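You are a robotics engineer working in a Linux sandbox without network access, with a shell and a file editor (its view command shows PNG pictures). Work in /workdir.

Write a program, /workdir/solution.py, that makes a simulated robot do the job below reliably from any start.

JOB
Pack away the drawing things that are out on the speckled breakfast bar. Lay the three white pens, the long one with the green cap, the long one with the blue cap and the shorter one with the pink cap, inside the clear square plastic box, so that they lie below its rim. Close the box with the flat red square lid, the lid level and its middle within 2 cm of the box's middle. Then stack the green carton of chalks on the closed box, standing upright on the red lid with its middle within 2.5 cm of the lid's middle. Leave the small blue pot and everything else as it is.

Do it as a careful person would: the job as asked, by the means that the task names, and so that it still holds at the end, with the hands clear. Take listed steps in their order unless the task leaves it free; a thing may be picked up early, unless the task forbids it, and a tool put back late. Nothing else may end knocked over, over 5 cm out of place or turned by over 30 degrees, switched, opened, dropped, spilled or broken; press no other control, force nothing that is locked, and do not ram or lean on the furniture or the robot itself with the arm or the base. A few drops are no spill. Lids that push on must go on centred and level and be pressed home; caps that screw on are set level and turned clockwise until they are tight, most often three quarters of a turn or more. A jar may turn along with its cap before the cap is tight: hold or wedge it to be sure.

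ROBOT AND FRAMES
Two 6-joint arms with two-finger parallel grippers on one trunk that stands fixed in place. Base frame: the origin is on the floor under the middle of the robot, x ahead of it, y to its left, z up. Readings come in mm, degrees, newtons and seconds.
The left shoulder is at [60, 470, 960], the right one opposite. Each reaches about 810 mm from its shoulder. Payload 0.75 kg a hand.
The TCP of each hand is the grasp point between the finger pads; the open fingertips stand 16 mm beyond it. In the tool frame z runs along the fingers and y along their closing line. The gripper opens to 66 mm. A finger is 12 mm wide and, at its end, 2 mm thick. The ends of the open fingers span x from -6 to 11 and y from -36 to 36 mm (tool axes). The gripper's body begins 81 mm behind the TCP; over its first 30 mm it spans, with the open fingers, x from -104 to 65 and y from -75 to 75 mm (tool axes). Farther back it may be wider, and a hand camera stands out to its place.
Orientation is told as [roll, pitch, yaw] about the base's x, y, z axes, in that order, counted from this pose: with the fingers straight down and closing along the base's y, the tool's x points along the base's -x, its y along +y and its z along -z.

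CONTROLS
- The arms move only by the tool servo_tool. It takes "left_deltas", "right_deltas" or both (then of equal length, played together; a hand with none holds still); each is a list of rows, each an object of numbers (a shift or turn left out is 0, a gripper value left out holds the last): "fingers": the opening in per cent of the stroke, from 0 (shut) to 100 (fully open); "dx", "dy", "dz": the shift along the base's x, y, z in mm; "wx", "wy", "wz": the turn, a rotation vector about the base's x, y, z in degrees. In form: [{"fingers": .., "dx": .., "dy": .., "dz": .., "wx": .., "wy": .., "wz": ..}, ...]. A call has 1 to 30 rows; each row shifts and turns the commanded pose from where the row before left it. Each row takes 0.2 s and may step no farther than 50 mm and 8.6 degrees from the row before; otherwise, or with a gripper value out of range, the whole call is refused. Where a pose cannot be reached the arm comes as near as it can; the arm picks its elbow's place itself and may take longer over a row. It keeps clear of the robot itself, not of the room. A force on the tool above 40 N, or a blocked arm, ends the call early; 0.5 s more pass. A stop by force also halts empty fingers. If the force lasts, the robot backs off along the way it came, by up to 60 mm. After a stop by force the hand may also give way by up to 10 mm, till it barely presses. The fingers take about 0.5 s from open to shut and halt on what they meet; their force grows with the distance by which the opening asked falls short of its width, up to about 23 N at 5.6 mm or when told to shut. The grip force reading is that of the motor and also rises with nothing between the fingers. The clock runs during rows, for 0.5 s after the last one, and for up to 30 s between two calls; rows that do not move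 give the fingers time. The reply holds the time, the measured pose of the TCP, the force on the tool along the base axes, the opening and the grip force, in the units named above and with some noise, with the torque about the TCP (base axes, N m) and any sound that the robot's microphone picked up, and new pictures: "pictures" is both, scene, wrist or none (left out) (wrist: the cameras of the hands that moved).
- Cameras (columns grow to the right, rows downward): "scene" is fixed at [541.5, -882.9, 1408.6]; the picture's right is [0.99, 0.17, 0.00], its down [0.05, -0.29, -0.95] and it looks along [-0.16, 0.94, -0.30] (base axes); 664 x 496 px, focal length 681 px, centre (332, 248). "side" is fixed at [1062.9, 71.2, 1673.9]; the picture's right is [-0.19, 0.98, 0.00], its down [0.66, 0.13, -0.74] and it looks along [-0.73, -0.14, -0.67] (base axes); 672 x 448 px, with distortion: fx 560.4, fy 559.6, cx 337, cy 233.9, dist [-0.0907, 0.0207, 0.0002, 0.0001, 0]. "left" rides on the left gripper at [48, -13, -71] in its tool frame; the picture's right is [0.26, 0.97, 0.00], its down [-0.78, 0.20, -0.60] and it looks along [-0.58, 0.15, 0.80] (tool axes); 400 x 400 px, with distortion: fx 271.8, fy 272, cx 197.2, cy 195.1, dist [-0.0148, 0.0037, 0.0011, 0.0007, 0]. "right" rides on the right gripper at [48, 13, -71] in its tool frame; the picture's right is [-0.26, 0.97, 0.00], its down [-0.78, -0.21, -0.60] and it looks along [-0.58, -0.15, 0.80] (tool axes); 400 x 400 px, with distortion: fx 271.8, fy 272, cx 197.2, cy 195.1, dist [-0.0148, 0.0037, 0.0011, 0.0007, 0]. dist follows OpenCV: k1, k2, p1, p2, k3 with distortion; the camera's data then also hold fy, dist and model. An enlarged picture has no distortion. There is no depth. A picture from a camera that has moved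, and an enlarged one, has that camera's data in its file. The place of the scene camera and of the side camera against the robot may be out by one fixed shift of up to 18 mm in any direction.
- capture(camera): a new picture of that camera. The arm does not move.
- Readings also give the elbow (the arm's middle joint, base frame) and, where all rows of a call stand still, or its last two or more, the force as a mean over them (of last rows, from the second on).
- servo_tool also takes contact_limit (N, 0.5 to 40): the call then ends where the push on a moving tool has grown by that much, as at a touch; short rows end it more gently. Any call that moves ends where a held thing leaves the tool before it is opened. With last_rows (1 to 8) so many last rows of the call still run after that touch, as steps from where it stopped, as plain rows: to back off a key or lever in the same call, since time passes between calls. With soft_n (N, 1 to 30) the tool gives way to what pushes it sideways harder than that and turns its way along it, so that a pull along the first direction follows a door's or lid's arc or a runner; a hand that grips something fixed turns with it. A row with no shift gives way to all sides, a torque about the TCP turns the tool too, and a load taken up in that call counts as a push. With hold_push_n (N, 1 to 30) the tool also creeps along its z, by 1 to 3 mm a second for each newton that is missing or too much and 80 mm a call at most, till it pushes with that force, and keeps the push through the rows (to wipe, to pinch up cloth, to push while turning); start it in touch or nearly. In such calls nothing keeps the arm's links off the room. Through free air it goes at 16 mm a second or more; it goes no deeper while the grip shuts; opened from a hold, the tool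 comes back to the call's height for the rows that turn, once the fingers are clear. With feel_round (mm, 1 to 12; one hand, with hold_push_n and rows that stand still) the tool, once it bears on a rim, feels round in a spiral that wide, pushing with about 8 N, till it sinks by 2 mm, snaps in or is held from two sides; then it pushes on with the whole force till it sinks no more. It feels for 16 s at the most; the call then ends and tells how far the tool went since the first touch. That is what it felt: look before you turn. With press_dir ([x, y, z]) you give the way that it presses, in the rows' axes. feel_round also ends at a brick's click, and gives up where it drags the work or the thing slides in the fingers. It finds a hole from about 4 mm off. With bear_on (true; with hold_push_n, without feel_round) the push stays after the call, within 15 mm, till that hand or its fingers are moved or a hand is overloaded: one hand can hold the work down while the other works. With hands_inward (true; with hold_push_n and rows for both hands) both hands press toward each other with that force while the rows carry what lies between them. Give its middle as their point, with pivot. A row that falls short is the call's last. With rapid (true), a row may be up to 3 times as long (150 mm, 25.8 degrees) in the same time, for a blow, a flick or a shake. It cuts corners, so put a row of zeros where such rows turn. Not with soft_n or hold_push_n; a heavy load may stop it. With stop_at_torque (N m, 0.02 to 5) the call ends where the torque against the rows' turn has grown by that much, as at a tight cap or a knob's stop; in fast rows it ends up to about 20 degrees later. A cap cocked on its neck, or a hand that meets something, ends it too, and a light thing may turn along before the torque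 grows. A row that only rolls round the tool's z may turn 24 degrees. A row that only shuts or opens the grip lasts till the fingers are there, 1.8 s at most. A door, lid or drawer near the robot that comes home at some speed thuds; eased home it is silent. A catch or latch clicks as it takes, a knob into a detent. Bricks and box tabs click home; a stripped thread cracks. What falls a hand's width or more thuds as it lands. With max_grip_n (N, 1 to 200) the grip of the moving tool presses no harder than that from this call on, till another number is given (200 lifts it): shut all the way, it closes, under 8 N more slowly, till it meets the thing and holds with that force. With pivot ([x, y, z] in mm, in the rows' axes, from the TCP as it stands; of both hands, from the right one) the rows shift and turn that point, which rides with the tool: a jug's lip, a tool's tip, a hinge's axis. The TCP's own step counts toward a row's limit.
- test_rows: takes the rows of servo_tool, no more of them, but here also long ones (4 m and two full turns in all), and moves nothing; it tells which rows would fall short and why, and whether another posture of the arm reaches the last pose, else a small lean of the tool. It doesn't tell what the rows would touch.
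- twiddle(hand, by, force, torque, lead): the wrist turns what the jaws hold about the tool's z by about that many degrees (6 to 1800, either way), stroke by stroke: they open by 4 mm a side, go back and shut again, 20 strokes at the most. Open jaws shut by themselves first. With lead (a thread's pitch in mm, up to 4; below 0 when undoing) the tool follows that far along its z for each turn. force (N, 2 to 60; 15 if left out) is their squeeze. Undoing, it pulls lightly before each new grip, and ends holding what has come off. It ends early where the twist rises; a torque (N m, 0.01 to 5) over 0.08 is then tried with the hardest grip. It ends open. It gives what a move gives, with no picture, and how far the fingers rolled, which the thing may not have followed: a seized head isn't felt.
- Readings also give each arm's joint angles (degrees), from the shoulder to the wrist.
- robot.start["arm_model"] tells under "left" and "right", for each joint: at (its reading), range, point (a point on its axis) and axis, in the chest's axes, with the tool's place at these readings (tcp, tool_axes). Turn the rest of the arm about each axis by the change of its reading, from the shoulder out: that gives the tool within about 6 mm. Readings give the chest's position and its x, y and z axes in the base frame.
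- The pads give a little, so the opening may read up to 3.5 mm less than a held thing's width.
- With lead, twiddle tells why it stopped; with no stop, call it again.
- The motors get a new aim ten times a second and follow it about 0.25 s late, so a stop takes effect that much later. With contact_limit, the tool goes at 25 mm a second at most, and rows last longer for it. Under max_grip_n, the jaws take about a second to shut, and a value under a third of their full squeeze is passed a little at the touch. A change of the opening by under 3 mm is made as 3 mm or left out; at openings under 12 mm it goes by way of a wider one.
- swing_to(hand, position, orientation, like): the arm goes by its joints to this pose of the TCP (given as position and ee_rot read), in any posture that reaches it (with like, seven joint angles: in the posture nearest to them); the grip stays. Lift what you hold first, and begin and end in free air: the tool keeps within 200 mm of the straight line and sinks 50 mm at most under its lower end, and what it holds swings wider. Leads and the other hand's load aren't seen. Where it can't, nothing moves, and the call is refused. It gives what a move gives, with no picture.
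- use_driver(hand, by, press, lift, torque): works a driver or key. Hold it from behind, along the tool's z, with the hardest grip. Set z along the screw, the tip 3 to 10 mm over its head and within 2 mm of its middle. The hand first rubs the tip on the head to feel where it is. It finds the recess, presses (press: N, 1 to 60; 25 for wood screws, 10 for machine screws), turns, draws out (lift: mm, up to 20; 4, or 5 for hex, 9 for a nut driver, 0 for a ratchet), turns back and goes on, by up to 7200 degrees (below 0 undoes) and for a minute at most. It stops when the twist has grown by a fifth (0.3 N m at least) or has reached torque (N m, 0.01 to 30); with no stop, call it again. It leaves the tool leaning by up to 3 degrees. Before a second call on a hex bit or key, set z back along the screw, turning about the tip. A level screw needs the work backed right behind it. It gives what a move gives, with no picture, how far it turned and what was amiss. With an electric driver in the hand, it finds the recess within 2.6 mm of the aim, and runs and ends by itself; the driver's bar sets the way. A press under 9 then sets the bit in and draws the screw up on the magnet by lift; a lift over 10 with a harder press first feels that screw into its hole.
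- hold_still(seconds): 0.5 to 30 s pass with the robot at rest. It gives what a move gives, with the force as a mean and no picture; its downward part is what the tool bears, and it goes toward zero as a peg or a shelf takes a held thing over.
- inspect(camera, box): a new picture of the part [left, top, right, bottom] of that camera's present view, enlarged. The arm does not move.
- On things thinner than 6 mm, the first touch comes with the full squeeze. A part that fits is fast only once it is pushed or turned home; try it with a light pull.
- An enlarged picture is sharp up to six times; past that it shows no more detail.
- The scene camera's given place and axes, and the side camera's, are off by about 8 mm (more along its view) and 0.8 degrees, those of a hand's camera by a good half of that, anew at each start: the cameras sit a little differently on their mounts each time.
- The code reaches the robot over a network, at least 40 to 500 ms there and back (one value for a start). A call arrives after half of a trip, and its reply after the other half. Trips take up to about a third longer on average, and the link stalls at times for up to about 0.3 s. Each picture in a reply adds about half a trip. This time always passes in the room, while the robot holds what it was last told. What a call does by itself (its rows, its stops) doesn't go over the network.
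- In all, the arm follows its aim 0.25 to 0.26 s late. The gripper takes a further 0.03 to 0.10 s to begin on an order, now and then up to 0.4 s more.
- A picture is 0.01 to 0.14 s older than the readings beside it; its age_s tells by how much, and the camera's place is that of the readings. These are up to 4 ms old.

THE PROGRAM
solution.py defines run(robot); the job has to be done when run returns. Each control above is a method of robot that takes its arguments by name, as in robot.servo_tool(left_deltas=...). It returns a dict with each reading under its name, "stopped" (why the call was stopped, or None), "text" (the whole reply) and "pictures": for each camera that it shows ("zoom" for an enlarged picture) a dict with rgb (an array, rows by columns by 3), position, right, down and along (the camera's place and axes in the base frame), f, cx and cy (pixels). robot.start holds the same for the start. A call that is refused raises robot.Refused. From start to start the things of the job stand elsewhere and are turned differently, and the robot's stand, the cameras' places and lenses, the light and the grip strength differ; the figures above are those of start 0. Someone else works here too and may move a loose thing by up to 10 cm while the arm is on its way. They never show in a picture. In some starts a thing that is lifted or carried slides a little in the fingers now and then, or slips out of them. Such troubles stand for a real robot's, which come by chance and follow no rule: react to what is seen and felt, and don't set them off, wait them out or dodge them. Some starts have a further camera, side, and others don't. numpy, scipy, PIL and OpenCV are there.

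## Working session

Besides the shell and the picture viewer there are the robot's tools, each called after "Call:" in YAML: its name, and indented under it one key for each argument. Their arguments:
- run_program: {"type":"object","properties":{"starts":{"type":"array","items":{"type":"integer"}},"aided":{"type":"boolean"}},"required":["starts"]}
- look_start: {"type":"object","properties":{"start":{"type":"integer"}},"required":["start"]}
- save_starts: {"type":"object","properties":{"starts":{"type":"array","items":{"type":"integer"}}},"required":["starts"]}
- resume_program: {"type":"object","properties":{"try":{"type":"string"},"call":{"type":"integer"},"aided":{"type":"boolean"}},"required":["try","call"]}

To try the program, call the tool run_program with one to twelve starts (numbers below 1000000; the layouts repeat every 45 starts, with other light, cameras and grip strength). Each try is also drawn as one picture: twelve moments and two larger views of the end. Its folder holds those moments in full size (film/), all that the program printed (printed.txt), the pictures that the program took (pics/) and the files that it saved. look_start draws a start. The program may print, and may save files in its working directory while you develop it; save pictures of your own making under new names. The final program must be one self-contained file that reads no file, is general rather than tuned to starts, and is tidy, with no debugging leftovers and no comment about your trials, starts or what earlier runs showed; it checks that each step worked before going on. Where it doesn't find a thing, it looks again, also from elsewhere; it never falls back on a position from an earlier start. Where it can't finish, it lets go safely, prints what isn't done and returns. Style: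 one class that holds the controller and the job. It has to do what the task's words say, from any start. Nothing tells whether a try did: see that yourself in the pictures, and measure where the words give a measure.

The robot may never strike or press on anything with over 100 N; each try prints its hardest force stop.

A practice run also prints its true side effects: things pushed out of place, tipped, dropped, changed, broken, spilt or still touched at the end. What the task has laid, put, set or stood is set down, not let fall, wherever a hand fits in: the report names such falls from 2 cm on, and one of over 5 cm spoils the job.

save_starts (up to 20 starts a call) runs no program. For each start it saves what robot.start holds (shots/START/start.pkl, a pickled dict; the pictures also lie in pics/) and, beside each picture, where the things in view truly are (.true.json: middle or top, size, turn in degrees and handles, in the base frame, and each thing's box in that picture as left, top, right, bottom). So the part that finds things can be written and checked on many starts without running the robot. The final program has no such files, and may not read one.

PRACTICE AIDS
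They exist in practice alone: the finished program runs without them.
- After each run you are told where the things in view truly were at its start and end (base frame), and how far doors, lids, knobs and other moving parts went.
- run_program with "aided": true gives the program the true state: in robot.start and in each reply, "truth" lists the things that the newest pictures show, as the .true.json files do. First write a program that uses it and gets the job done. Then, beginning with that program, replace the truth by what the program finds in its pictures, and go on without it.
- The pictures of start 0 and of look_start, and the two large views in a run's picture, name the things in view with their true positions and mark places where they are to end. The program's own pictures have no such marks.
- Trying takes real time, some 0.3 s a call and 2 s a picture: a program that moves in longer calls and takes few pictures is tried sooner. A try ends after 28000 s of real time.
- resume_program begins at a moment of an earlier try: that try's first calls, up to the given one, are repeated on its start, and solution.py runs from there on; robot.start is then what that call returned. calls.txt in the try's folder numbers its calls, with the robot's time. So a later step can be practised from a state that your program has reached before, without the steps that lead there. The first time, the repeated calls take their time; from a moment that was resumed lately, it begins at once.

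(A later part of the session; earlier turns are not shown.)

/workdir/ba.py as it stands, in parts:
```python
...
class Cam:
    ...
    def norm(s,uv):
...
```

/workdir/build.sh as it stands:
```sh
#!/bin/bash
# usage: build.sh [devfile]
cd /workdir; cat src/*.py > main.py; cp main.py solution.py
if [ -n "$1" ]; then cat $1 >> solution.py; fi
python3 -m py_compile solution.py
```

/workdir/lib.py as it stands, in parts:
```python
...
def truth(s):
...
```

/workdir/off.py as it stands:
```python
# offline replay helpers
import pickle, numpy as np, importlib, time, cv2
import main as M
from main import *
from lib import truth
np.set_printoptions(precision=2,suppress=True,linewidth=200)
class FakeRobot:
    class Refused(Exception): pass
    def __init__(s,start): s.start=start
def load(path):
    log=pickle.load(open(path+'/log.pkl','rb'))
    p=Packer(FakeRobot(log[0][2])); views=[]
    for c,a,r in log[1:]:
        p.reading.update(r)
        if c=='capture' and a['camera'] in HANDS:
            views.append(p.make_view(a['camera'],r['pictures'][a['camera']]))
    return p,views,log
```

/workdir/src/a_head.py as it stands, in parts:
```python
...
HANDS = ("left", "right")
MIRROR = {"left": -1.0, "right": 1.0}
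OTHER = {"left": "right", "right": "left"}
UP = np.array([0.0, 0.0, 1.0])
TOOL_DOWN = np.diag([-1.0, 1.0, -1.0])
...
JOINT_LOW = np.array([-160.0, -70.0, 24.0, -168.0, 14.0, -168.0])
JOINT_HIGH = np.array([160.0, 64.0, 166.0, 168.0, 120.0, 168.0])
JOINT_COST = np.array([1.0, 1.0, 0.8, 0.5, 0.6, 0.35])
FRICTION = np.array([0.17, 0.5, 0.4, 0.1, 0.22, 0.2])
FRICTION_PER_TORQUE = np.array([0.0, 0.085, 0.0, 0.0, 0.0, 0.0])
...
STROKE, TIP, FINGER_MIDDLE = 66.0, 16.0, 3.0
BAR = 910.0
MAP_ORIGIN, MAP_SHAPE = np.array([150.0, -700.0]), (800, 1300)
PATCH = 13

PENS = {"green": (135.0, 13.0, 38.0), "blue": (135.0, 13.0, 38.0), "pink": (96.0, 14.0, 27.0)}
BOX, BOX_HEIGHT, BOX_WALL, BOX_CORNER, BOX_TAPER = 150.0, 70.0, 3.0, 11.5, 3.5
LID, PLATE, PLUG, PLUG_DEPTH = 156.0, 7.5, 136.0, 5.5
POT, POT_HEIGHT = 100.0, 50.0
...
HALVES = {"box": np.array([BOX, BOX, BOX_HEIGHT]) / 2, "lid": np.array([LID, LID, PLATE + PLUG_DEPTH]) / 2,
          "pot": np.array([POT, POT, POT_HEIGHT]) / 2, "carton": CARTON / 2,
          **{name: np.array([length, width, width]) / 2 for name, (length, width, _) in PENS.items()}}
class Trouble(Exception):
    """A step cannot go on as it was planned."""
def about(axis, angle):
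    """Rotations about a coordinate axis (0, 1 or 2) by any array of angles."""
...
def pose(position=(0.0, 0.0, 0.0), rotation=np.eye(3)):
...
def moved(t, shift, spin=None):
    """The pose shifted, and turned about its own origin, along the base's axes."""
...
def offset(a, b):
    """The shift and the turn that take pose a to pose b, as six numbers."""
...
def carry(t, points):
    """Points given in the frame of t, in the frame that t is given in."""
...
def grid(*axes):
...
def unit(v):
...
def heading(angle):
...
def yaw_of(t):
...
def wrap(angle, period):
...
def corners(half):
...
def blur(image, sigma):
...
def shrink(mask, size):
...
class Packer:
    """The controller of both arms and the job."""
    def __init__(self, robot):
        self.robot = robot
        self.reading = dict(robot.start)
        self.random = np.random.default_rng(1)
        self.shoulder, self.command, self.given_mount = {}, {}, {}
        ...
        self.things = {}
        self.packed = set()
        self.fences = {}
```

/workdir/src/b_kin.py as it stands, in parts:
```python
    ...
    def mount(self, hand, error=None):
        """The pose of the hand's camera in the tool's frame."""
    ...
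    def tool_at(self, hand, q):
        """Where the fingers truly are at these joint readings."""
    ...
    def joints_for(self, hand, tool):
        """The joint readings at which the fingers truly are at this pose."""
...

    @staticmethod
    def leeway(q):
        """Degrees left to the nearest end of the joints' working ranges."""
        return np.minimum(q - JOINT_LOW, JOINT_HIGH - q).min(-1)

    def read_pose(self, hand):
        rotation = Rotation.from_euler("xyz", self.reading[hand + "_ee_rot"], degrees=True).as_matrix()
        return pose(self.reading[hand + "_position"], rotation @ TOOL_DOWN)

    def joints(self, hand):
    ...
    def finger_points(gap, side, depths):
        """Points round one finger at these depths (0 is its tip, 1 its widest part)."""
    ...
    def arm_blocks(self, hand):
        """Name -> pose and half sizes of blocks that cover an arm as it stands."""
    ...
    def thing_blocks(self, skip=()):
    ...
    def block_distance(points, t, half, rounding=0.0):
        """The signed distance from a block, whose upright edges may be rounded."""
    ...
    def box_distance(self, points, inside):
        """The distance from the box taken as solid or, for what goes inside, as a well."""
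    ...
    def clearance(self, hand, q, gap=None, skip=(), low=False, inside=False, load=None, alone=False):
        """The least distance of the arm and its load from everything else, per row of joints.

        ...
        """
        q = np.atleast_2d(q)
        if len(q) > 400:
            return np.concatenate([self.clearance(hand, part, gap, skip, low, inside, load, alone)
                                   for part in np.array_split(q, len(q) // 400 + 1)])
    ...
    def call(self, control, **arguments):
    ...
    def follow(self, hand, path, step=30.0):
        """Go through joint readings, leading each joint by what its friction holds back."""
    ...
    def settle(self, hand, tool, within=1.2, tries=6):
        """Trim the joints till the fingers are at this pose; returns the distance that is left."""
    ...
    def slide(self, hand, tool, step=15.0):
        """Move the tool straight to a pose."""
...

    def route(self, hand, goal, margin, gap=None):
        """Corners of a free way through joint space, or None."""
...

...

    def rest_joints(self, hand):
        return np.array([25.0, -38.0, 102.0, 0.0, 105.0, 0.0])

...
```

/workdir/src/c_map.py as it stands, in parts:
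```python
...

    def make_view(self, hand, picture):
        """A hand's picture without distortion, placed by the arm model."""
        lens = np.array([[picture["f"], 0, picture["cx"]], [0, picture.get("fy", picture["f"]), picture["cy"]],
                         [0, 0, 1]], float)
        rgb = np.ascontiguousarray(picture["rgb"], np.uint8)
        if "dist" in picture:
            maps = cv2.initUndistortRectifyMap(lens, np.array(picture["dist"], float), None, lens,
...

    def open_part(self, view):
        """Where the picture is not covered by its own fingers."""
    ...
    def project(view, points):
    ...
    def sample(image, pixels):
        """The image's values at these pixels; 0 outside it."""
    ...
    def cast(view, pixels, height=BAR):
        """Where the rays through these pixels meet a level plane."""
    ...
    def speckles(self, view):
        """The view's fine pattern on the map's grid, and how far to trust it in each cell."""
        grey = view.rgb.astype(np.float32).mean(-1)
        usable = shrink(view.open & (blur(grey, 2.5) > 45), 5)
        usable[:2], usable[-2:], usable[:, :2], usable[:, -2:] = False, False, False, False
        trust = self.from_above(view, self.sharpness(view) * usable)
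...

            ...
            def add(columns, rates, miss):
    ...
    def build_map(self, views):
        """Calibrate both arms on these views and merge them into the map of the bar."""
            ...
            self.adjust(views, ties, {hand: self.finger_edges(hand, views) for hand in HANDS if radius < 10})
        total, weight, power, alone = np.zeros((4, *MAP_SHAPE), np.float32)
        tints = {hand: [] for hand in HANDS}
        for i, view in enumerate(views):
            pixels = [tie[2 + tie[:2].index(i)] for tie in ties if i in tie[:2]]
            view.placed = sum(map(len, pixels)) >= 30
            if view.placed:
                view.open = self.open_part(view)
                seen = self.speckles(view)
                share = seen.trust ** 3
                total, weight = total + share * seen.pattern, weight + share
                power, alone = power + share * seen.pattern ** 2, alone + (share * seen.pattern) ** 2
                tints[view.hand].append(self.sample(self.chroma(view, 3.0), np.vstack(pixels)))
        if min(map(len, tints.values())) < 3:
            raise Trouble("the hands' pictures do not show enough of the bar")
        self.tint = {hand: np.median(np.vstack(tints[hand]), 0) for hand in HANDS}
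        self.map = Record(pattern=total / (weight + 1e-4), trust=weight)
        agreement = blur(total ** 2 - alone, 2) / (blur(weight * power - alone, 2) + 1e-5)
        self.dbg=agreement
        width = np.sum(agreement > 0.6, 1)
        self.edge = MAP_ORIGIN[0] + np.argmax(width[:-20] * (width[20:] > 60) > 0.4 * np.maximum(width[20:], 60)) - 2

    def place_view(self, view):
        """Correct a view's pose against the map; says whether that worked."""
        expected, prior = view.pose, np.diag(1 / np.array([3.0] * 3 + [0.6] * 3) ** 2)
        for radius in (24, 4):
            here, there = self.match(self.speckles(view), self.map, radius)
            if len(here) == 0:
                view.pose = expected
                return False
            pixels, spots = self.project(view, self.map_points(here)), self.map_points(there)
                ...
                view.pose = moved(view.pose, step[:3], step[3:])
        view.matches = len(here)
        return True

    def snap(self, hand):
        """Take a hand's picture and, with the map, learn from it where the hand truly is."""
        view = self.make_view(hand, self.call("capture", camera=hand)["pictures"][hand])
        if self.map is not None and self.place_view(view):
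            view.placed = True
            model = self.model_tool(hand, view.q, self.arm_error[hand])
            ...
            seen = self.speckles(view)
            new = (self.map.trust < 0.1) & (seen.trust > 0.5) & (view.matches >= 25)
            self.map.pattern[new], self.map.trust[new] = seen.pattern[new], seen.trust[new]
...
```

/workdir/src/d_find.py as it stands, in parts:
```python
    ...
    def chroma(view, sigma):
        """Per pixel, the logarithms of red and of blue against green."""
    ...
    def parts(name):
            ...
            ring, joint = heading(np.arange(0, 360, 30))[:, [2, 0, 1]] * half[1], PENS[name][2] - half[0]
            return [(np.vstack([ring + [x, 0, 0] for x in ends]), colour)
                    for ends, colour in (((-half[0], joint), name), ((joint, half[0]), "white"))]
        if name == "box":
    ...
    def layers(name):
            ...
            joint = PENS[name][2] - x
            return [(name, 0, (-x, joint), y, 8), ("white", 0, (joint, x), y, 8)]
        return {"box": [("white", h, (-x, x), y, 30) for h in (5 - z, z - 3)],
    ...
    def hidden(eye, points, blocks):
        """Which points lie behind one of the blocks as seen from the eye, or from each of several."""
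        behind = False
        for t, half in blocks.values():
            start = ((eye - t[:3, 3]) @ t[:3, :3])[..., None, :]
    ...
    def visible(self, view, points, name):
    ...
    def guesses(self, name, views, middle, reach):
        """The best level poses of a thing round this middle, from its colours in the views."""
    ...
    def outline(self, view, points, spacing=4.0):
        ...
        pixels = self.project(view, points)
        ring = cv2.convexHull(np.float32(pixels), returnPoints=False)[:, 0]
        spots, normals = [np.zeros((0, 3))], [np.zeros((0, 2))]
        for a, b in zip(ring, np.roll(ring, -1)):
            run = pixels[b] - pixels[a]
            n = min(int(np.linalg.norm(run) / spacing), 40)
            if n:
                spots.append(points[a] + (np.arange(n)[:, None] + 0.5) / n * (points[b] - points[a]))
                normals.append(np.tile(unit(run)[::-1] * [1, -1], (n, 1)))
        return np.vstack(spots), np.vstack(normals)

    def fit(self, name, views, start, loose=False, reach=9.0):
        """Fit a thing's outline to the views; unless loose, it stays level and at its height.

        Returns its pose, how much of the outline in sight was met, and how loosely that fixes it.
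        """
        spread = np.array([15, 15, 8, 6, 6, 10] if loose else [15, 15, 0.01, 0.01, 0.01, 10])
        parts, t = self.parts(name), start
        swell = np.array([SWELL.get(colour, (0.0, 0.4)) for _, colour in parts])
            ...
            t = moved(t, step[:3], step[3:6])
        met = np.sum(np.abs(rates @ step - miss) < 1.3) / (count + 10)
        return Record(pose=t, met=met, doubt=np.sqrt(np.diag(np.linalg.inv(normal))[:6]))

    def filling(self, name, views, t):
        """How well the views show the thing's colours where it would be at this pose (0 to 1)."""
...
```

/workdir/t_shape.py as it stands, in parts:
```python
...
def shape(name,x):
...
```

View /workdir/v/f.png

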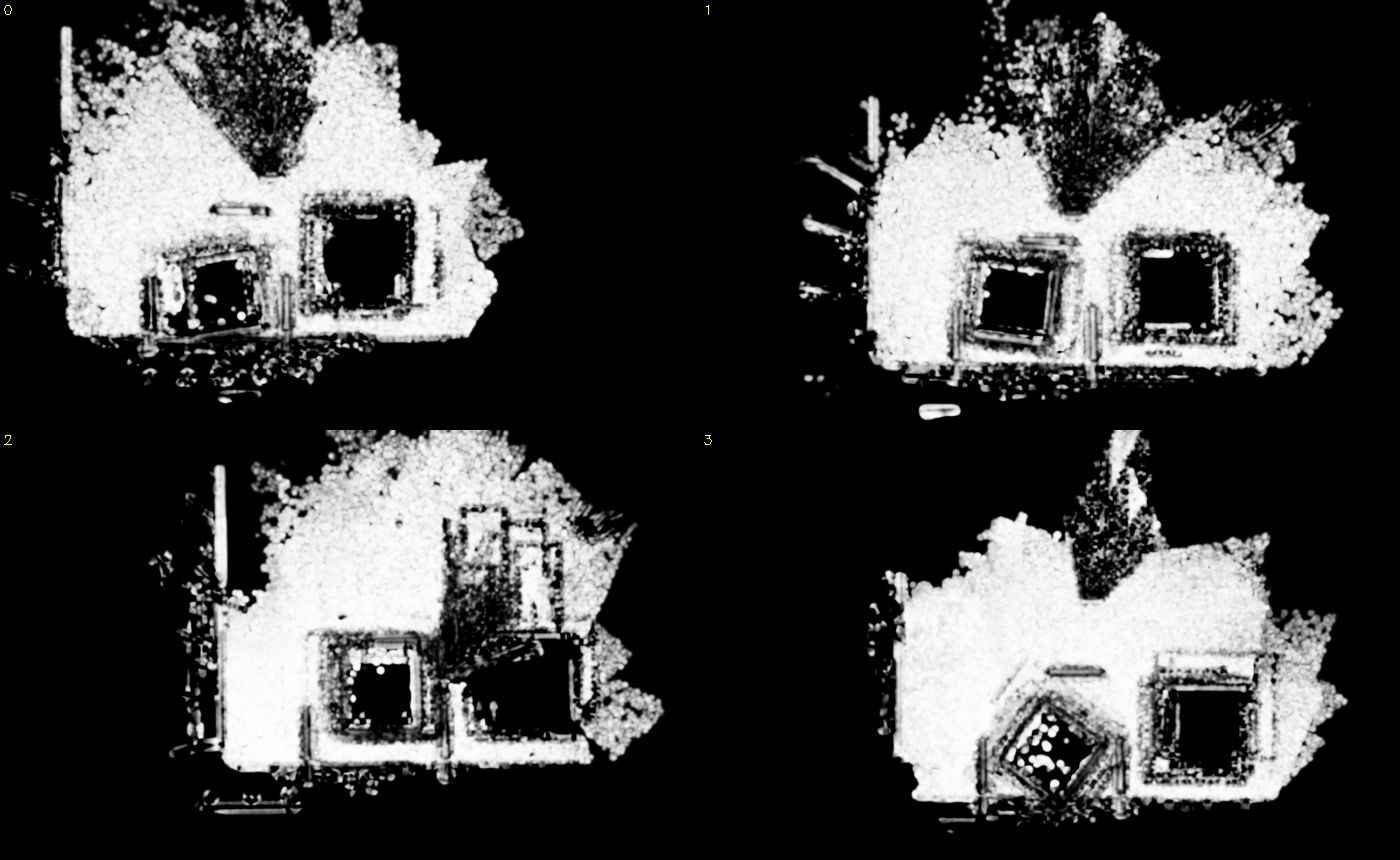

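```bash
cd /workdir; python3 - <<'EOF'
a=open('src/a_head.py').read()
a=a.replace('''        self.packed = set()
''','''        self.packed, self.lost = set(), set()
        self.looked_from = {hand: [] for hand in HANDS}
        self.box_home = None
''')
open('src/a_head.py','w').write(a)

c=open('src/c_map.py').read()
i=c.index("        total, weight, power, alone"); j=c.index("    def place_view")
c=c[:i]+'''        tints = {hand: [] for hand in HANDS}
        for i, view in enumerate(views):
            pixels = [tie[2 + tie[:2].index(i)] for tie in ties if i in tie[:2]]
            view.placed, view.open = sum(map(len, pixels)) >= 30, self.open_part(view)
            if view.placed:
                tints[view.hand].append(self.sample(self.chroma(view, 3.0), np.vstack(pixels)))
        if min(map(len, tints.values())) < 3:
            raise Trouble("the hands' pictures do not show enough of the bar")
        self.tint = {hand: np.median(np.vstack(tints[hand]), 0) for hand in HANDS}
        self.merge_views(views)

    def merge_views(self, views):
        """Lay the views over each other; the bar's front edge is where they stop agreeing."""
        total, weight, power, alone = np.zeros((4, *MAP_SHAPE), np.float32)
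        for seen in (self.speckles(view) for view in views if view.placed):
            share = seen.trust ** 3
            total, weight = total + share * seen.pattern, weight + share
            power, alone = power + share * seen.pattern ** 2, alone + (share * seen.pattern) ** 2
        self.map = Record(pattern=total / (weight + 1e-4), trust=weight)
        agreement = blur(total ** 2 - alone, 2) / (blur(weight * power - alone, 2) + 1e-5)
        bar = cv2.morphologyEx(np.uint8(agreement > 0.6), cv2.MORPH_OPEN, np.ones((25, 25), np.uint8))
        self.edge = MAP_ORIGIN[0] + np.argmax(bar.sum(1) > 70) + 2

'''+c[j:]
c=c.replace('''        usable = shrink(view.open & (blur(grey, 2.5) > 45), 5)
''','''        spots = self.cast(view, grid(*(np.arange(2, n, 4) for n in grey.shape))[:, ::-1])
        covered = self.hidden(view.pose[:3, 3], spots, {**self.thing_blocks(), **view.blocks})
        covered = np.kron(covered.reshape(len(grey) // 4, -1), np.ones((4, 4), bool))
        usable = shrink(view.open & ~covered & (blur(grey, 2.5) > 45), 5)
''')
c=c.replace('''                view.pose = expected
                return False''','''                view.pose = expected
                return 0''').replace('''        view.matches = len(here)
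        return True''','''        return len(here)''').replace('''says whether that worked."""''','''returns on how many spots, 0 if it failed."""''')
c=c.replace('''        if self.map is not None and self.place_view(view):
''','''        matches = 0 if self.map is None else self.place_view(view)
        if matches:
''').replace("(view.matches >= 25)","(matches >= 25)")
open('src/c_map.py','w').write(c)

c=open('src/d_find.py').read()
c=c.replace('''    @staticmethod
    def parts(name):
        """The convex parts of a thing: their corners in its own frame, and their colour."""''','''    def parts(self, name):
        """The convex parts of a thing that stand out: their corners in its own frame, and their colour."""''')
c=c.replace('''            return [(np.vstack([ring + [x, 0, 0] for x in ends]), colour)
                    for ends, colour in (((-half[0], joint), name), ((joint, half[0]), "white"))]''','''            spans = [((-half[0], joint), name)] + [((joint, half[0]), "white")] * (name not in self.packed)
            return [(np.vstack([ring + [x, 0, 0] for x in ends]), colour) for ends, colour in spans]''')
c=c.replace('''    @staticmethod
    def layers(name):''','''    def layers(self, name):''')
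c=c.replace('''            return [(name, 0, (-x, joint), y, 8), ("white", 0, (joint, x), y, 8)]''','''            return [(name, 0, (-x, joint), y, 8)] + [("white", 0, (joint, x), y, 8)] * (name not in self.packed)''')
c=c.replace('''        behind = False
''','''        behind = np.zeros(eye.shape[:-1] + points.shape[:-1], bool)
''')
i=c.index("        ring = cv2.convexHull(np.float32(pixels)"); j=c.index("    def fit(")
c=c[:i]+'''        ring = cv2.convexHull(np.float32(pixels), returnPoints=False)[:, 0]
        runs = pixels[np.roll(ring, -1)] - pixels[ring]
        marks = np.r_[0, np.cumsum(np.linalg.norm(runs, axis=1))]
        where = np.linspace(0, marks[-1], int(np.clip(marks[-1] / spacing, 1, 200)), endpoint=False)
        side, share = np.divmod(np.interp(where, marks, np.arange(len(marks))), 1)
        side, share = np.minimum(side.astype(int), len(ring) - 1), share[:, None]
        spots = points[ring[side]] * (1 - share) + points[np.roll(ring, -1)[side]] * share
        return spots, unit(runs[side] + 1e-9)[:, ::-1] * [1, -1]

'''+c[j:]
c=c.replace('''    def fit(self, name, views, start, loose=False, reach=9.0):
        """Fit a thing's outline to the views; unless loose, it stays level and at its height.

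        Returns its pose, how much of the outline in sight was met, and how loosely that fixes it.
        """
        spread = np.array([15, 15, 8, 6, 6, 10] if loose else [15, 15, 0.01, 0.01, 0.01, 10])
''','''    def fit(self, name, views, start, loose=False, reach=9.0, leash=10.0):
        """Fit a thing's outline to the views; unless loose, it keeps its tilt and its height.

        Returns its pose, how many spots of the outline are in sight, what share of them was met,
        how loosely they fix the pose, and how well the inside has the thing's colour.
        """
        spread = leash * np.array([1, 1, 0.7, 0.6, 0.6, 0.7] if loose else [1, 1, 0.001, 0.001, 0.001, 0.7])
''')
c=c.replace('''        met = np.sum(np.abs(rates @ step - miss) < 1.3) / (count + 10)
        return Record(pose=t, met=met, doubt=np.sqrt(np.diag(np.linalg.inv(normal))[:6]))
''','''        found = Record(pose=t, count=count, met=np.sum(np.abs(rates @ step - miss) < 1.4) / (count + 5),
                       doubt=np.sqrt(np.diag(np.linalg.inv(normal))[:6]).max(), filling=self.filling(name, views, t))
        found.good = found.met > 0.5 and found.filling > 0.55
        return found
''')
c+='''    def find(self, name, views, middle, reach):
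        """Look for a thing in these views, round a place; says whether it is now known."""
        rests = {"lid": [POT_HEIGHT, BOX_HEIGHT - PLUG_DEPTH / 2, 0.0],
                 "carton": [0.0] + [BOX_HEIGHT + PLATE] * ("box" in self.things and self.closed())}
        fits = [self.fit(name, views, guess, loose=name == "lid")
                for rest in rests.get(name, [BOX_WALL * (name in self.packed)])
                for guess in self.guesses(name, views, np.r_[middle[:2], BAR + rest + HALVES[name][2]], reach)]
        fits = [f for f in fits if f.good and f.doubt < (5 if name in self.packed else 2.5)]
        if fits:
            self.know(name, max(fits, key=lambda f: f.met * f.filling).pose)
        return bool(fits)

    def know(self, name, t):
        """Note where a thing is; what lies in the box goes along with it."""
        if name == "box" and name in self.things:
            t = t @ pose(rotation=about(2, -90 * np.round(yaw_of(np.linalg.inv(self.things[name]) @ t) / 90)))
            for pen in self.packed:
                self.things[pen] = t @ np.linalg.inv(self.things[name]) @ self.things[pen]
        self.things[name] = t
        self.lost.discard(name)

    def review(self, view, names=()):
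        """Check the known places against a view, and bring those of the named things up to date.

        Returns the names of the things that it confirms; raises Trouble if one has gone.
        """
        confirmed, gone = set(), set()
        for name in set(self.thing_blocks()) - self.packed - self.lost - {"pot"}:
            found = self.fit(name, [view], self.things[name], leash=3.0)
            shift = np.abs(offset(self.things[name], found.pose)).max()
            if found.good and found.count >= 25 and shift < 8:
                confirmed.add(name)
                if name in names:
                    self.know(name, found.pose)
            elif view.placed and found.count >= 40 and (found.met < 0.2 or found.filling < 0.3 or found.good):
                gone.add(name)
        self.lost |= gone
        if gone:
            raise Trouble(f"not seen where expected: {', '.join(sorted(gone))}")
        return confirmed

    # ------------------------------------------------------------------ looking round

    def viewpoint(self, hand, points, screens, distances, rises, alone):
        """The merit and the joints of the best free pose from which a hand's camera sees the points."""
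        far, rise, azimuth, roll = grid(distances, rises, np.arange(0, 360, 24), np.arange(0, 360, 30)).T
        axes = about(2, azimuth + 7 * rise) @ about(1, 90 + rise) @ about(2, roll)
        cameras = pose(points.mean(0) - far[:, None] * (axes @ unit(np.array([0.0, -0.1, 1.0]))), axes)
        q = self.joints_for(hand, cameras @ np.linalg.inv(self.mount(hand)))
        free = (self.leeway(q) > 4) & (np.abs(q[:, 3]) < 80)
        free[free] = self.clearance(hand, q[free], STROKE, alone=alone) > 25
        if not free.any():
            return -np.inf, None
        q, cameras = q[free], cameras[free]
        picture = self.robot.start["pictures"][hand]
        eye = Record(hand=hand, rgb=picture["rgb"], lens=self.lens(picture), gap=STROKE, pose=cameras)
        screens = {**screens, **({} if alone else self.arm_blocks(OTHER[hand]))}
        seen = self.sample(self.open_part(eye), self.project(eye, points)) & ~self.hidden(cameras[:, :3, 3], points, screens)
        before = np.array(self.looked_from[hand][-8:] + [np.full(6, 999.0)])
        novelty = np.minimum(np.linalg.norm((q[:, None] - before) * JOINT_COST, axis=2).min(1), 45)
        merit = (150 * seen.mean(1) + novelty - 40 * cameras[:, 2, 2] - 0.05 * far[free]
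                 - 0.3 * np.linalg.norm((q - self.joints(hand)) * JOINT_COST, axis=1))
        return merit.max(), q[merit.argmax()]

    def look(self, points, screens, hands=HANDS, distances=(270, 330, 400), rises=(40, 55, 70, 85), alone=True):
        """Bring the better placed of these hands' cameras to see the points, and take a picture.

        With alone, the other arm makes way unless it holds something.
        """
        options = [(*self.viewpoint(hand, points, screens, distances, rises, alone and not self.held[OTHER[hand]]), hand)
                   for hand in hands if not self.held[hand]]
        _, q, hand = max(options, key=lambda option: option[0], default=(0, None, None))
        if q is None:
            raise Trouble("no camera can be brought to look there")
        if alone and not self.held[OTHER[hand]]:
            self.rest(OTHER[hand])
        self.looked_from[hand].append(q)
        self.travel(hand, q)
        self.set_gap(hand, STROKE)
        return self.snap(hand)

    def look_at(self, name, t=None, **options):
        t = self.things[name] if t is None else t
        points = carry(t, grid(*[[-1.2, -0.6, 0, 0.6, 1.2]] * 2, [-1, 1]) * HALVES[name])
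        return self.look(points, self.screens(name), **options)

    def search(self, name):
        """Look for a thing from one new place after another, first round where it was last."""
        views, height = [], BAR + HALVES[name][2]
        for wide in [False] * 3 * (name in self.things) + [True] * 5:
            middle, reach = (WORK_MIDDLE, WORK_REACH) if wide else (self.things[name][:2, 3], np.array([135, 135]))
            spots = grid(*(np.arange(m - r, m + r + 1, 27) for m, r in zip(middle, reach)), [height])
            spots = spots[spots[:, 0] > self.edge]
            for t, half in self.screens(name).values():
                spots = spots[self.block_distance(spots, t, half) > 0]
            times = sum((self.visible(view, spots, name) for view in views), np.zeros(len(spots)))
            spots = spots[times <= np.percentile(times, 10)]
            away = np.linalg.norm(spots[:, :2] - self.things["box"][:2, 3] if wide and "box" in self.things
                                  else spots[:, :2] - middle, axis=1)
            spots = spots[np.linalg.norm(spots - spots[away.argmin()], axis=1) < 170]
            views.append(self.look(spots, self.screens(name)))
            if self.find(name, views, middle, reach):
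                if len(views) == 1:
                    views.append(self.look_at(name))
                    self.find(name, views, self.things[name][:2, 3], 20)
                return
        raise Trouble(f"the {name} was not found")

    def survey(self):
        """Look over the near middle of the bar with both hands, calibrate them and find the things."""
        self.fences = {"low": (pose([750, 0, 1000]), [500, 900, 100]), "far": (pose([830, 0, 1200]), [300, 900, 500]),
                       **{hand: (pose([650, -780 * MIRROR[hand], 1200]), [300, 380, 300]) for hand in HANDS}}
        views = []
        for hand in sorted(HANDS, key=lambda hand: abs(self.reading[hand + "_position"][1])):
            for x, y in ((400, 0), (400, 170), (540, 150), (580, 0), (540, -130), (400, -180), (370, -60), (450, 60)):
                spots = grid([-90, -30, 30, 90], [-90, -30, 30, 90], [0]) + [x, -MIRROR[hand] * y, BAR]
                views.append(self.look(spots, {}, [hand], (310, 360, 410)))
        self.build_map(views)
        views = [view for view in views if view.placed]
        self.lost = {name for name in THINGS if not self.find(name, views, WORK_MIDDLE, WORK_REACH)}
        self.merge_views(views)
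        self.search_lost()
        self.things["pot"] = pose(np.r_[self.things["lid"][:2, 3], BAR + POT_HEIGHT / 2], about(2, yaw_of(self.things["lid"])))
        self.box_home = self.things["box"][:3, 3]
        self.fence_in()

    def search_lost(self):
        for name in THINGS:
            if name in self.lost:
                self.search(name)

    def fence_in(self):
        """Keep the arms out of the parts of the bar where nothing of the job is."""
        x, y = np.array([t[:2, 3] for t in self.things.values()]).T
        back = self.things["pot"][0, 3] + 135
        behind = y[x > back - 110]
        side = min(behind.min(initial=np.inf), self.things["box"][1, 3]) - 95
        self.fences = {"back": (pose([back + 400, side - 400, 1200]), [400, 400, 400]),
                       "right": (pose([self.edge + 440, y.min() - 700, 1000]), [400, 400, 180])}

'''
open('src/d_find.py','w').write(c)

c=open('src/c_map.py').read()
c=c.replace('''    def make_view(self, hand, picture):
        """A hand's picture without distortion, placed by the arm model."""
        lens = np.array([[picture["f"], 0, picture["cx"]], [0, picture.get("fy", picture["f"]), picture["cy"]],
                         [0, 0, 1]], float)
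        rgb = np.ascontiguousarray(picture["rgb"], np.uint8)
''','''    @staticmethod
    def lens(picture):
        return np.array([[picture["f"], 0, picture["cx"]], [0, picture.get("fy", picture["f"]), picture["cy"]],
                         [0, 0, 1]], float)

    def make_view(self, hand, picture):
        """A hand's picture without distortion, placed by the arm model."""
        lens, rgb = self.lens(picture), np.ascontiguousarray(picture["rgb"], np.uint8)
''')
open('src/c_map.py','w').write(c)

a=open('src/a_head.py').read()
a=a.replace('''PATCH = 13
''','''PATCH = 13
WORK_MIDDLE, WORK_REACH = np.array([520.0, 0.0]), np.array([280.0, 470.0])
''').replace('''SWELL =''','''THINGS = ("lid", "carton", "box", *PENS)
SWELL =''')
open('src/a_head.py','w').write(a)

b=open('src/b_kin.py').read()
i=b.index("    def route("); j=b.index("    def rest_joints")
b=b[:i]+'''    def route(self, hand, goal, margin, straight):
        """Joint readings along a free way, or None; with straight, the tool moves in straight lines."""
        start = self.joints(hand)
        ends = np.minimum(self.clearance(hand, [start, goal]), margin)
        tips = self.tool_at(hand, np.array([start, goal]))

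        def path_through(stops):
            path = [start[None]]
            for a, b in zip(stops, stops[1:]):
                if straight:
                    q = self.line(hand, *self.tool_at(hand, np.array([a, b])))
                    if self.leeway(q).min() < -3 or np.abs(np.diff(np.vstack([a, q, b]), axis=0)).max() > 25:
                        return None
                else:
                    q = np.linspace(a, b, int(np.abs((b - a) * JOINT_COST).max() / 2) + 2)[1:]
                away = np.linalg.norm(self.tool_at(hand, q)[:, None, :3, 3] - tips[:, :3, 3], axis=-1)
                if np.any(self.clearance(hand, q) < np.minimum(margin, (ends - 2 + 0.12 * away).min(-1))):
                    return None
                path.append(q)
            return np.vstack(path)[1:]

        path = path_through([start, goal])
        if path is not None:
            return path
        shifts = self.random.uniform([-130, -60, 0], [20, 60, 190], (180, 1, 3)) * self.random.uniform(0.2, 1, (180, 1, 1))
        shifts[:60, :, :2] *= 0.15
        share = self.random.uniform(0, 0.4, (180, 2, 1)) * [[1], [-1]] + [[0], [1]]
        share[::3] = [[0], [1]]
        base, move = (start + share * (goal - start)).reshape(-1, 6), share.reshape(-1, 1) * offset(*tips)
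        tools = moved(tips[0], move[:, :3], move[:, 3:]) if straight else self.tool_at(hand, base)
        vias = self.joints_for(hand, moved(tools, np.repeat(shifts, 2, 1).reshape(-1, 3)))
        vias = np.clip(vias, np.minimum(JOINT_LOW + 2, base), np.maximum(JOINT_HIGH - 2, base)).reshape(-1, 2, 6)
        if not straight:
            vias = np.concatenate([vias, [[(1 - a) * start + a * REST, (1 - b) * goal + b * REST]
                                          for a, b in grid([0.3, 0.6, 1], [0.3, 0.6, 1])]])
        vias = vias[self.clearance(hand, vias.reshape(-1, 6)).reshape(-1, 2).min(-1) > 0.8 * margin]
        ways = sorted((np.array([start, *via, goal]) for via in vias),
                      key=lambda way: np.linalg.norm(np.diff(way, axis=0) * JOINT_COST, axis=1).sum())
        return next((path for path in map(path_through, ways) if path is not None), None)

    def travel(self, hand, goal):
        """Go to these joint readings round everything; a load is carried slowly, and level if it can be."""
        loaded = self.held[hand] is not None
        for straight, margin in [(True, 18), (True, 10)] * loaded + [(False, 22), (False, 11)]:
            path = self.route(hand, goal, margin, straight)
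            if path is not None:
                return self.follow(hand, path, 20.0 if loaded else 35.0)
        raise Trouble(f"the {hand} arm has no free way")

    def rest(self, hand):
        if np.abs(self.joints(hand) - REST).max() > 6:
            self.travel(hand, REST)

    def set_gap(self, hand, gap, force=200.0):
        if abs(self.gap(hand) - gap) > 1:
            rows = [{"fingers": float(np.clip(100 * gap / STROKE, 0, 100))}, {"dx": 0.0}]
            self.call("servo_tool", **{hand + "_deltas": rows}, max_grip_n=force)

'''
b=b.replace('''        if len(q) > 400:
''','''        if len(q) == 0:
            return np.zeros(0)
        if len(q) > 400:
''')
open('src/b_kin.py','w').write(b)
a=open('src/a_head.py').read()
a=a.replace("FRICTION = np","REST = np.array([25.0, -38.0, 102.0, 0.0, 105.0, 0.0])\nFRICTION = np")
a=a.replace("SWELL =","LID_BITE, LID_SHORT, CARTON_GRIP = 22.0, 23.0, 12.0\nSWELL =")
open('src/a_head.py','w').write(a)
EOF
cat > src/e_job.py <<'EOF'
    # ------------------------------------------------------------------ planning and gripping

    def merits(self, hand, tools, backs, enough=9.0, **options):
        """How much room the hand has at these poses and on its way there; -inf where it has none.

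        The way comes from the poses shifted by backs.
        """
        q = self.joints_for(hand, np.stack([moved(tools, share * backs) for share in (0, 0.4, 1)]))
        leeway = np.minimum(self.leeway(q).min(0), 50 - np.abs(q[0] - q[2]).max(-1))
        room = np.where(leeway > 0, enough, -np.inf)
        for joints, spare in zip(q, (0, 2, 8)):
            open_ = room > 1
            room[open_] = np.minimum(room[open_], self.clearance(hand, joints[open_], alone=True, **options) - spare)
        return np.where(room > 1, room + 0.3 * np.minimum(leeway, 12) - 0.01 * np.abs(q[0, :, 3]), -np.inf)

    def choose(self, name, grips, backs, bonus, gap, then, **options):
        """The best grip on a thing after which it can also be put where it belongs, or None."""
        ranked = []
        for hand in HANDS:
            merits = bonus + self.merits(hand, grips, backs, gap=gap, skip=[name], **options)
            ranked += [(merits[k], hand, k) for k in np.argsort(-merits)[:400] if np.isfinite(merits[k])]
        best, tried = None, []
        for merit, hand, k in sorted(ranked, reverse=True):
            if len(tried) >= 40 or (best and (merit < best.merit or len(tried) >= 12)):
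                break
            if any(other == hand and np.abs(offset(grips[j], grips[k])).max() < 9 for other, j in tried):
                continue
            tried.append((hand, k))
            load = Record(name=name, pose=np.linalg.inv(grips[k]) @ self.things[name])
            merit += min(0.0, then(hand, load, self.joints_for(hand, grips[k])).merit - 8)
            if merit > (best.merit if best else -np.inf):
                best = Record(merit=merit, hand=hand, load=load, back=backs[k], gap=gap)
        return best

    def best_pose(self, hand, tools, backs, bonus, near, **options):
        """The best of these poses, those near the given joint readings preferred."""
        way = np.linalg.norm((self.joints_for(hand, tools) - near) * JOINT_COST, axis=1)
        merits = bonus - 0.03 * way + self.merits(hand, tools, backs, **options)
        k = merits.argmax()
        return Record(merit=merits[k], index=k, tool=tools[k], back=np.broadcast_to(backs, (len(tools), 3))[k])

    def come_to(self, hand, tool, back, within=1.2):
        """Move the last stretch to a pose, trimming the aim a little short of it."""
        short = moved(tool, 13 * unit(back))
        self.slide(hand, short, 12)
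        self.settle(hand, short, 1.5 * within, 3)
        self.slide(hand, tool, 6)
        if self.settle(hand, tool, within, 2) > 6:
            raise Trouble(f"the {hand} hand did not get to its place")

    def take(self, plan, widths, force=200.0):
        """Go to a thing, look at it once more from close by, and shut the fingers on it."""
        hand, name = plan.hand, plan.load.name
        to_grip = np.linalg.inv(plan.load.pose)
        self.rest(OTHER[hand])
        for attempt in range(2):
            hover = self.joints_for(hand, moved(self.things[name] @ to_grip, plan.back))
            self.set_gap(hand, next((gap for gap in (STROKE, 45) if self.clearance(hand, hover, gap)[0] > 12), plan.gap))
            self.travel(hand, hover)
            if name in self.review(self.snap(hand), THINGS) or attempt:
                break
            if name not in self.review(self.look_at(name), [name]):
                self.lost.add(name)
                raise Trouble(f"the {name} is not to be seen")
        self.set_gap(hand, plan.gap)
        self.come_to(hand, self.things[name] @ to_grip, plan.back)
        self.set_gap(hand, 0, force)
        if not widths[0] < self.gap(hand) < widths[1]:
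            self.lost.add(name)
            self.set_gap(hand, max(plan.gap, self.gap(hand) + 8))
            self.slide(hand, moved(self.tool(hand), plan.back))
            raise Trouble(f"the fingers did not get hold of the {name}")
        self.held[hand] = Record(name=name, pose=plan.load.pose, widths=widths)
        return hand

    def holder(self, name):
        return next((hand for hand, load in self.held.items() if load and load.name == name), None)

    def check_hold(self, hand):
        if self.gap(hand) < self.held[hand].widths[0]:
            name = self.held[hand].name
            self.let_go(hand, self.gap(hand))
            self.lost.add(name)
            raise Trouble(f"the {name} has left the fingers")

    def let_go(self, hand, gap):
        load, self.held[hand] = self.held[hand], None
        self.things[load.name] = self.tool(hand) @ load.pose
        self.set_gap(hand, gap)

    def push(self, spot, direction, distance, depth, **options):
        """Push an upright face along a direction, the fingertips reaching down past a spot on its upper edge."""
        lean, roll, flip = grid(np.arange(-20, 61, 10), np.arange(-45, 46, 15), [0, 180]).T
        facing = about(2, np.degrees(np.arctan2(direction[1], direction[0])))
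        axes = facing @ about(0, roll) @ about(1, -lean) @ about(2, flip) @ TOOL_DOWN
        plans = []
        for gap, chosen in ((56.0, roll == 0), (0.0, np.ones(len(roll), bool))):
            tips = np.vstack([self.finger_points(gap, side, np.linspace(0, 0.5, 30)) for side in (-1, 1)])
            tips = carry(pose(rotation=axes[chosen]), tips)
            drop = tips[..., 2].min(1)
            lead = np.where(tips[..., 2] < drop[:, None] + depth, tips @ direction, -np.inf).max(1)
            across = np.cross(UP, direction)
            aside = (axes[chosen] @ [FINGER_MIDDLE, 0, TIP - 3]) @ across
            starts = pose(spot - np.outer(lead + 9, direction) - np.outer(drop + depth, UP) - np.outer(aside, across),
                          axes[chosen])
            run = (distance + 9) * direction
            bonus = 5.0 * (gap > 0) - 0.04 * np.abs(lean[chosen] - 15) - 0.04 * np.abs(roll[chosen])
            for hand in HANDS:
                ends = self.leeway(self.joints_for(hand, moved(starts, run))) > 0
                plan = self.best_pose(hand, starts, 50 * UP, np.where(ends, bonus, -np.inf), self.joints(hand),
                                      gap=gap, **options)
                plans.append((plan.merit, hand, gap, plan.tool))
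        merit, hand, gap, start = max(plans, key=lambda plan: plan[0])
        if not np.isfinite(merit):
            raise Trouble("no hand can push there")
        self.rest(OTHER[hand])
        self.set_gap(hand, max(gap, 40))
        self.travel(hand, self.joints_for(hand, moved(start, 50 * UP)))
        self.review(self.snap(hand))
        self.set_gap(hand, gap)
        self.come_to(hand, start, 50 * UP, 1.5)
        for share in (0.5, 0.85, 1.0):
            self.slide(hand, moved(start, share * run), 5)
        self.settle(hand, moved(start, run), 1.5, 2)
        self.slide(hand, moved(start, run - 8 * direction + 6 * UP), 8)
        self.slide(hand, moved(start, run - 10 * direction + 55 * UP))
        return hand

    # ------------------------------------------------------------------ the pens

    def plan_pen(self, name):
        t, (reach, radius, _) = self.things[name], HALVES[name]
        along, pitch, roll, flip = grid(np.linspace(-0.6, 0.6, 7) * reach, np.arange(-45, 46, 7.5),
                                        np.arange(-24, 25, 6), [0, 180]).T
        axes = about(2, yaw_of(t)) @ about(0, roll) @ about(1, pitch) @ about(2, flip) @ TOOL_DOWN
        lowest = (corners([5, radius + 2, 0]) @ axes[:, 2, :, None])[..., 0].min(1)
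        grip = np.c_[np.full(len(axes), FINGER_MIDDLE), np.zeros(len(axes)), TIP + (radius - 0.3 + lowest) / axes[:, 2, 2]]
        grips = pose(t[:3, 3] + np.outer(along, t[:3, 0]) - (axes @ grip[..., None])[..., 0], axes)
        bonus = -0.04 * np.abs(pitch) - 0.006 * roll ** 2 - 0.002 * along ** 2
        plans = [self.choose(name, grips, -60 * unit(axes[:, :, 2] - 0.4 * UP), bonus + extra, gap, self.pen_place, low=True)
                 for gap, extra in ((27.0, 1.5), (21.0, 0.0))]
        return max(filter(None, plans), key=lambda plan: plan.merit, default=None)

    def pen_place(self, hand, load, near):
        """The best pose in which to let go of a pen in the box, its lower end just over the floor."""
        box, (reach, radius, _) = self.things["box"], HALVES[load.name]
        yaws = np.arange(45, 360, 90 if reach > BOX / 2 - 20 else 45)
        yaw, lane, along, pitch, roll = grid(yaws, np.arange(-36, 37, 12), [-14, 0, 14],
                                             np.array([-15, -8, 0, 8, 15]) * 57.3 / reach, [-20, -10, 0, 10, 20]).T
        level = box[:3, :3] @ about(2, yaw)
        rise = BOX_WALL + 4 + radius + reach * np.abs(np.sin(np.radians(pitch))) - BOX_HEIGHT / 2
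        pens = pose(box[:3, 3] + (level @ np.c_[along, lane, rise][..., None])[..., 0], level @ about(1, pitch) @ about(0, roll))
        ends = carry(pens, np.array([[-reach, 0, 0], [reach, 0, 0]]))
        fits = self.box_distance(ends, True).min(1) > radius + 3
        bonus = -0.15 * np.abs(pitch) - 0.04 * np.abs(roll) + 0.08 * np.abs(lane) * (not self.packed)
        tools = pens[fits] @ np.linalg.inv(load.pose)
        for other in self.packed:
            line = carry(pens, np.outer(np.linspace(-reach, reach, 9), [1, 0, 0]))
            bonus += 0.6 * np.minimum(self.block_distance(line, self.things[other], HALVES[other]).min(1) - radius - 7, 0)
        hopeful = np.argsort(-bonus[fits] + 99 * (self.leeway(self.joints_for(hand, tools)) < 0))[:350]
        return self.best_pose(hand, tools[hopeful], 88 * UP, bonus[fits][hopeful], near, gap=22.0, low=True, inside=True,
                              load=load, skip=self.packed)

    def make_room(self, name, merit):
        """Slide the box a little away from a pen that lies too close to it; says whether it did."""
        box, options = self.things["box"], []
        for direction, distance in ((heading(yaw_of(box) + turn_), d) for turn_ in (0, 90, 180, 270) for d in (22, 40)):
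            goal = moved(box, distance * direction)
            rim = carry(goal, self.parts("box")[0][0])
            walls = np.vstack([carry(goal, grid(np.linspace(-1, 1, 9), np.linspace(-1, 1, 9), [-1, 0, 1]) * HALVES["box"] * 0.97), rim])
            others = self.thing_blocks(["box", *self.packed]).values()
            if (np.linalg.norm(goal[:3, 3] - self.box_home) < 44 and goal[0, 3] > self.edge + 62
                    and direction @ unit(box[:3, 3] - self.things[name][:3, 3]) > 0.3
                    and all(self.block_distance(walls, *block).min() > 10 for block in others)):
                self.know("box", goal)
                plan = self.plan_pen(name)
                self.know("box", box)
                if plan and plan.merit > merit + 2:
                    options.append((plan.merit - 0.03 * distance, distance, direction))
        if options:
            _, distance, direction = max(options, key=lambda option: option[0])
            self.push(box[:3, 3] + (BOX / 2 - BOX_WALL) * direction + BOX_HEIGHT / 2 * UP, direction, distance, 16, inside=True)
            self.know("box", moved(box, distance * direction))
            self.lost.add("box")
            self.search_lost()
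        return bool(options)

    def pack_pen(self, name):
        if not self.holder(name):
            plan = self.plan_pen(name)
            if (not plan or plan.merit < 3) and self.make_room(name, plan.merit if plan else -np.inf):
                plan = self.plan_pen(name)
            if not plan:
                raise Trouble(f"no hand can get at the {name} pen")
            hand = self.take(plan, (7, 18))
            self.slide(hand, moved(self.tool(hand), plan.back))
        hand = self.holder(name)
        self.check_hold(hand)
        place = self.pen_place(hand, self.held[hand], self.joints(hand))
        if not np.isfinite(place.merit):
            raise Trouble(f"the {name} pen cannot be brought into the box as it is held")
        in_box = np.linalg.inv(self.things["box"]) @ place.tool
        self.travel(hand, self.joints_for(hand, moved(place.tool, place.back)))
        if "box" not in self.review(self.snap(hand), ["box"]):
            self.review(self.look_at("box"), ["box"])
        self.check_hold(hand)
        self.come_to(hand, self.things["box"] @ in_box, place.back, 2.0)
        self.check_hold(hand)
        self.let_go(hand, 22)
        self.packed.add(name)
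        self.slide(hand, moved(self.tool(hand), place.back))
        self.confirm_packed(name, hand)

    def confirm_packed(self, name, hand):
        """See that a pen's cap lies on the floor of the box, and that the whole pen fits in from there."""
        self.set_gap(hand, STROKE)
        views, expected = [self.snap(hand)], self.things[name]
        for _ in range(3):
            if self.find(name, views, self.things["box"][:2, 3], 100):
                t, length = self.things[name], 2 * HALVES[name][0]
                flipped = t @ pose([PENS[name][2] - length, 0, 0], about(2, 180))
                for t in sorted((t, flipped), key=lambda t: -t[:3, 0] @ expected[:3, 0]):
                    ends = carry(t, np.outer([-0.5, 0.5], [length, 0, 0]))
                    if self.box_distance(ends, True).min() > -6:
                        self.things[name] = t
                        return
            views.append(self.look_at("box", rises=(70, 85)))
        self.packed.discard(name)
        self.lost.add(name)
        raise Trouble(f"the {name} pen is not seen in the box")

    # ------------------------------------------------------------------ the lid

    @staticmethod
    def lid_grips(t, azimuth, tilt, flip):
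        """Poses in which the fingers pinch the edge of a level lid, pointing at its middle."""
        toward = about(2, yaw_of(t) + azimuth)
        axes = toward @ about(1, 90 + tilt) @ about(2, flip)
        reach = (LID / 2 - LID_BITE) / np.cos(np.radians(wrap(azimuth, 90)))
        return pose(t[..., :3, 3] - reach[..., None] * toward[..., 0] - axes @ [FINGER_MIDDLE, 0, TIP], axes)

    def plan_lid(self):
        azimuth, tilt, flip = grid((np.arange(0, 360, 90)[:, None] + np.arange(-30, 31, 10)).ravel(),
                                   [3, 7, 11, 16, 22], [-90, 90]).T
        grips = moved(self.lid_grips(self.things["lid"], azimuth, tilt, flip), 0.5 * UP)
        backs = -55 * unit(grips[:, :3, 2] * [1, 1, 0])
        pot = self.block_distance(carry(grips, self.finger_points(0, 1, [0])), self.things["pot"], HALVES["pot"] + 20 * UP)
        bonus = np.where(pot.min(1) > 0, -0.25 * np.abs(tilt - 4) - 0.006 * wrap(azimuth, 90) ** 2, -np.inf)
        return self.choose("lid", grips, backs, bonus, 32.0, self.lid_place, enough=12.0)

    def lid_place(self, hand, load, near):
        """The best pose in which to leave the lid on the box, so far short that a finger fits under it."""
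        tool = np.linalg.inv(load.pose)
        azimuth = np.degrees(np.arctan2(tool[1, 2], tool[0, 2]))
        side = azimuth - wrap(azimuth, 90)
        quarter, tilt = grid([0, 90, 180, 270], [3, 6, 9, 13, 17]).T
        box = self.things["box"]
        level = box[:3, :3] @ about(2, quarter)
        lids = pose(box[:3, 3] + (BOX_HEIGHT / 2 + HALVES["lid"][2]) * UP - LID_SHORT * level @ heading(side), level)
        tools = self.lid_grips(lids, np.full(len(tilt), azimuth), tilt, 90 * np.sign(tool[2, 1]) * -1)
        backs = -45 * unit(tools[:, :3, 2] * [1, 1, 0])
        bonus = (-0.3 * np.abs(tilt - 4) + 6 + np.minimum(self.merits(hand, tools, 45 * UP, gap=26.0, skip=["box"], load=load) - 9, 0))
        place = self.best_pose(hand, tools, backs, bonus, near, gap=26.0, skip=["box", "lid", *PENS], enough=12.0,
                               load=Record(name="lid", pose=load.pose))
        place.lid, place.direction = lids[place.index], level[place.index] @ heading(side)
        return place

EOF
./build.sh; cat > t_plan.py <<'EOF'
from off import *
import sys
from lib import start
NAMES={'lid':'food box lid','carton':'chalks box','box':'food box','green':'green felt pen','blue':'blue felt pen','pink':'pink marker pen'}
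def world(s):
    p=Packer(FakeRobot(start(s))); T=truth(s); L=np.array(T['food box lid']['centre'],float)
    for n,d,yaw in (('lid',(0,0),0),('pot',(0,0),0),('green',(-88,120),0),('blue',(-88,370),0),('pink',(100,202),90)):
        p.things[n]=pose([L[0]+d[0],L[1]+d[1],BAR+HALVES[n][2]+50*(n=='lid')],about(2,yaw))
    for n in ('box','carton'): p.things[n]=pose([*T[NAMES[n]]['centre'][:2],BAR+HALVES[n][2]],about(2,T[NAMES[n]]['yaw']))
    p.edge=L[0]-135; p.box_home=p.things['box'][:3,3]; p.fence_in(); return p
def desc(p,plan,**o):
    if not plan: return 'NONE'
    g=p.things[plan.load.name]@np.linalg.inv(plan.load.pose); q=p.joints_for(plan.hand,g)
    return f"{plan.hand[0]} m{plan.merit:.1f} g{plan.gap:.0f} z{np.round(g[:3,2],2)} c{p.clearance(plan.hand,q,plan.gap,[plan.load.name],alone=True,**o)[0]:.0f} q{np.round(q).astype(int)}"
if __name__=='__main__':
  for s in map(int,sys.argv[1:]):
    p=world(s); out=[]
    for n in PENS:
        t=time.time(); plan=p.plan_pen(n); o=f'{s} {n} {desc(p,plan,low=True)}'
        if plan:
            g=p.things[n]@np.linalg.inv(plan.load.pose); pl=p.pen_place(plan.hand,plan.load,p.joints_for(plan.hand,g)); t_=pl.tool@plan.load.pose
            rel=np.linalg.inv(p.things['box'])@t_; o+=f' | place m{pl.merit:.1f} yaw {yaw_of(rel):.0f} {np.round(rel[:3,3])} pitch {57.3*rel[2,0]:.0f}'
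            p.things[n]=pose([*t_[:2,3],920],about(2,yaw_of(t_))); p.packed.add(n)
        if not plan or plan.merit<7 or len(sys.argv)<4: print(o,'%.1fs'%(time.time()-t))
EOF
python3 t_plan.py 0 12
```

```text
Traceback (most recent call last):
  File "/workdir/t_plan.py", line 19, in <module>
    t=time.time(); plan=p.plan_pen(n); o=f'{s} {n} {desc(p,plan,low=True)}'
                        ~~~~~~~~~~^^^
  File "/workdir/main.py", line 1237, in plan_pen
    plans = [self.choose(name, grips, -60 * unit(axes[:, :, 2] - 0.4 * UP), bonus + extra, gap, self.pen_place, low=True)
             ~~~~~~~~~~~^^^^^^^^^^^^^^^^^^^^^^^^^^^^^^^^^^^^^^^^^^^^^^^^^^^^^^^^^^^^^^^^^^^^^^^^^^^^^^^^^^^^^^^^^^^^^^^^^
  File "/workdir/main.py", line 1117, in choose
    merits = bonus + self.merits(hand, grips, backs, gap=gap, skip=[name], **options)
                     ~~~~~~~~~~~^^^^^^^^^^^^^^^^^^^^^^^^^^^^^^^^^^^^^^^^^^^^^^^^^^^^^
  File "/workdir/main.py", line 1105, in merits
    q = self.joints_for(hand, np.stack([moved(tools, share * backs) for share in (0, 0.4, 1)]))
  File "/workdir/main.py", line 236, in joints_for
    bare = moved(tool, -drift[..., :3] - error[12:15] - self.bar_shift * UP, -drift[..., 3:])
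  File "/workdir/main.py", line 81, in moved
    rotation = t[..., :3, :3] if spin is None else turn(spin) @ t[..., :3, :3]
                                                   ~~~~^^^^^^
  File "/workdir/main.py", line 64, in turn
    return Rotation.from_rotvec(np.radians(vector)).as_matrix()
           ~~~~~~~~~~~~~~~~~~~~^^^^^^^^^^^^^^^^^^^^
  File "scipy/spatial/transform/_rotation.pyx", line 1280, in scipy.spatial.transform._rotation.Rotation.from_rotvec
ValueError: Expected `rot_vec` to have shape (3,) or (N, 3), got (3, 1638, 3)
```

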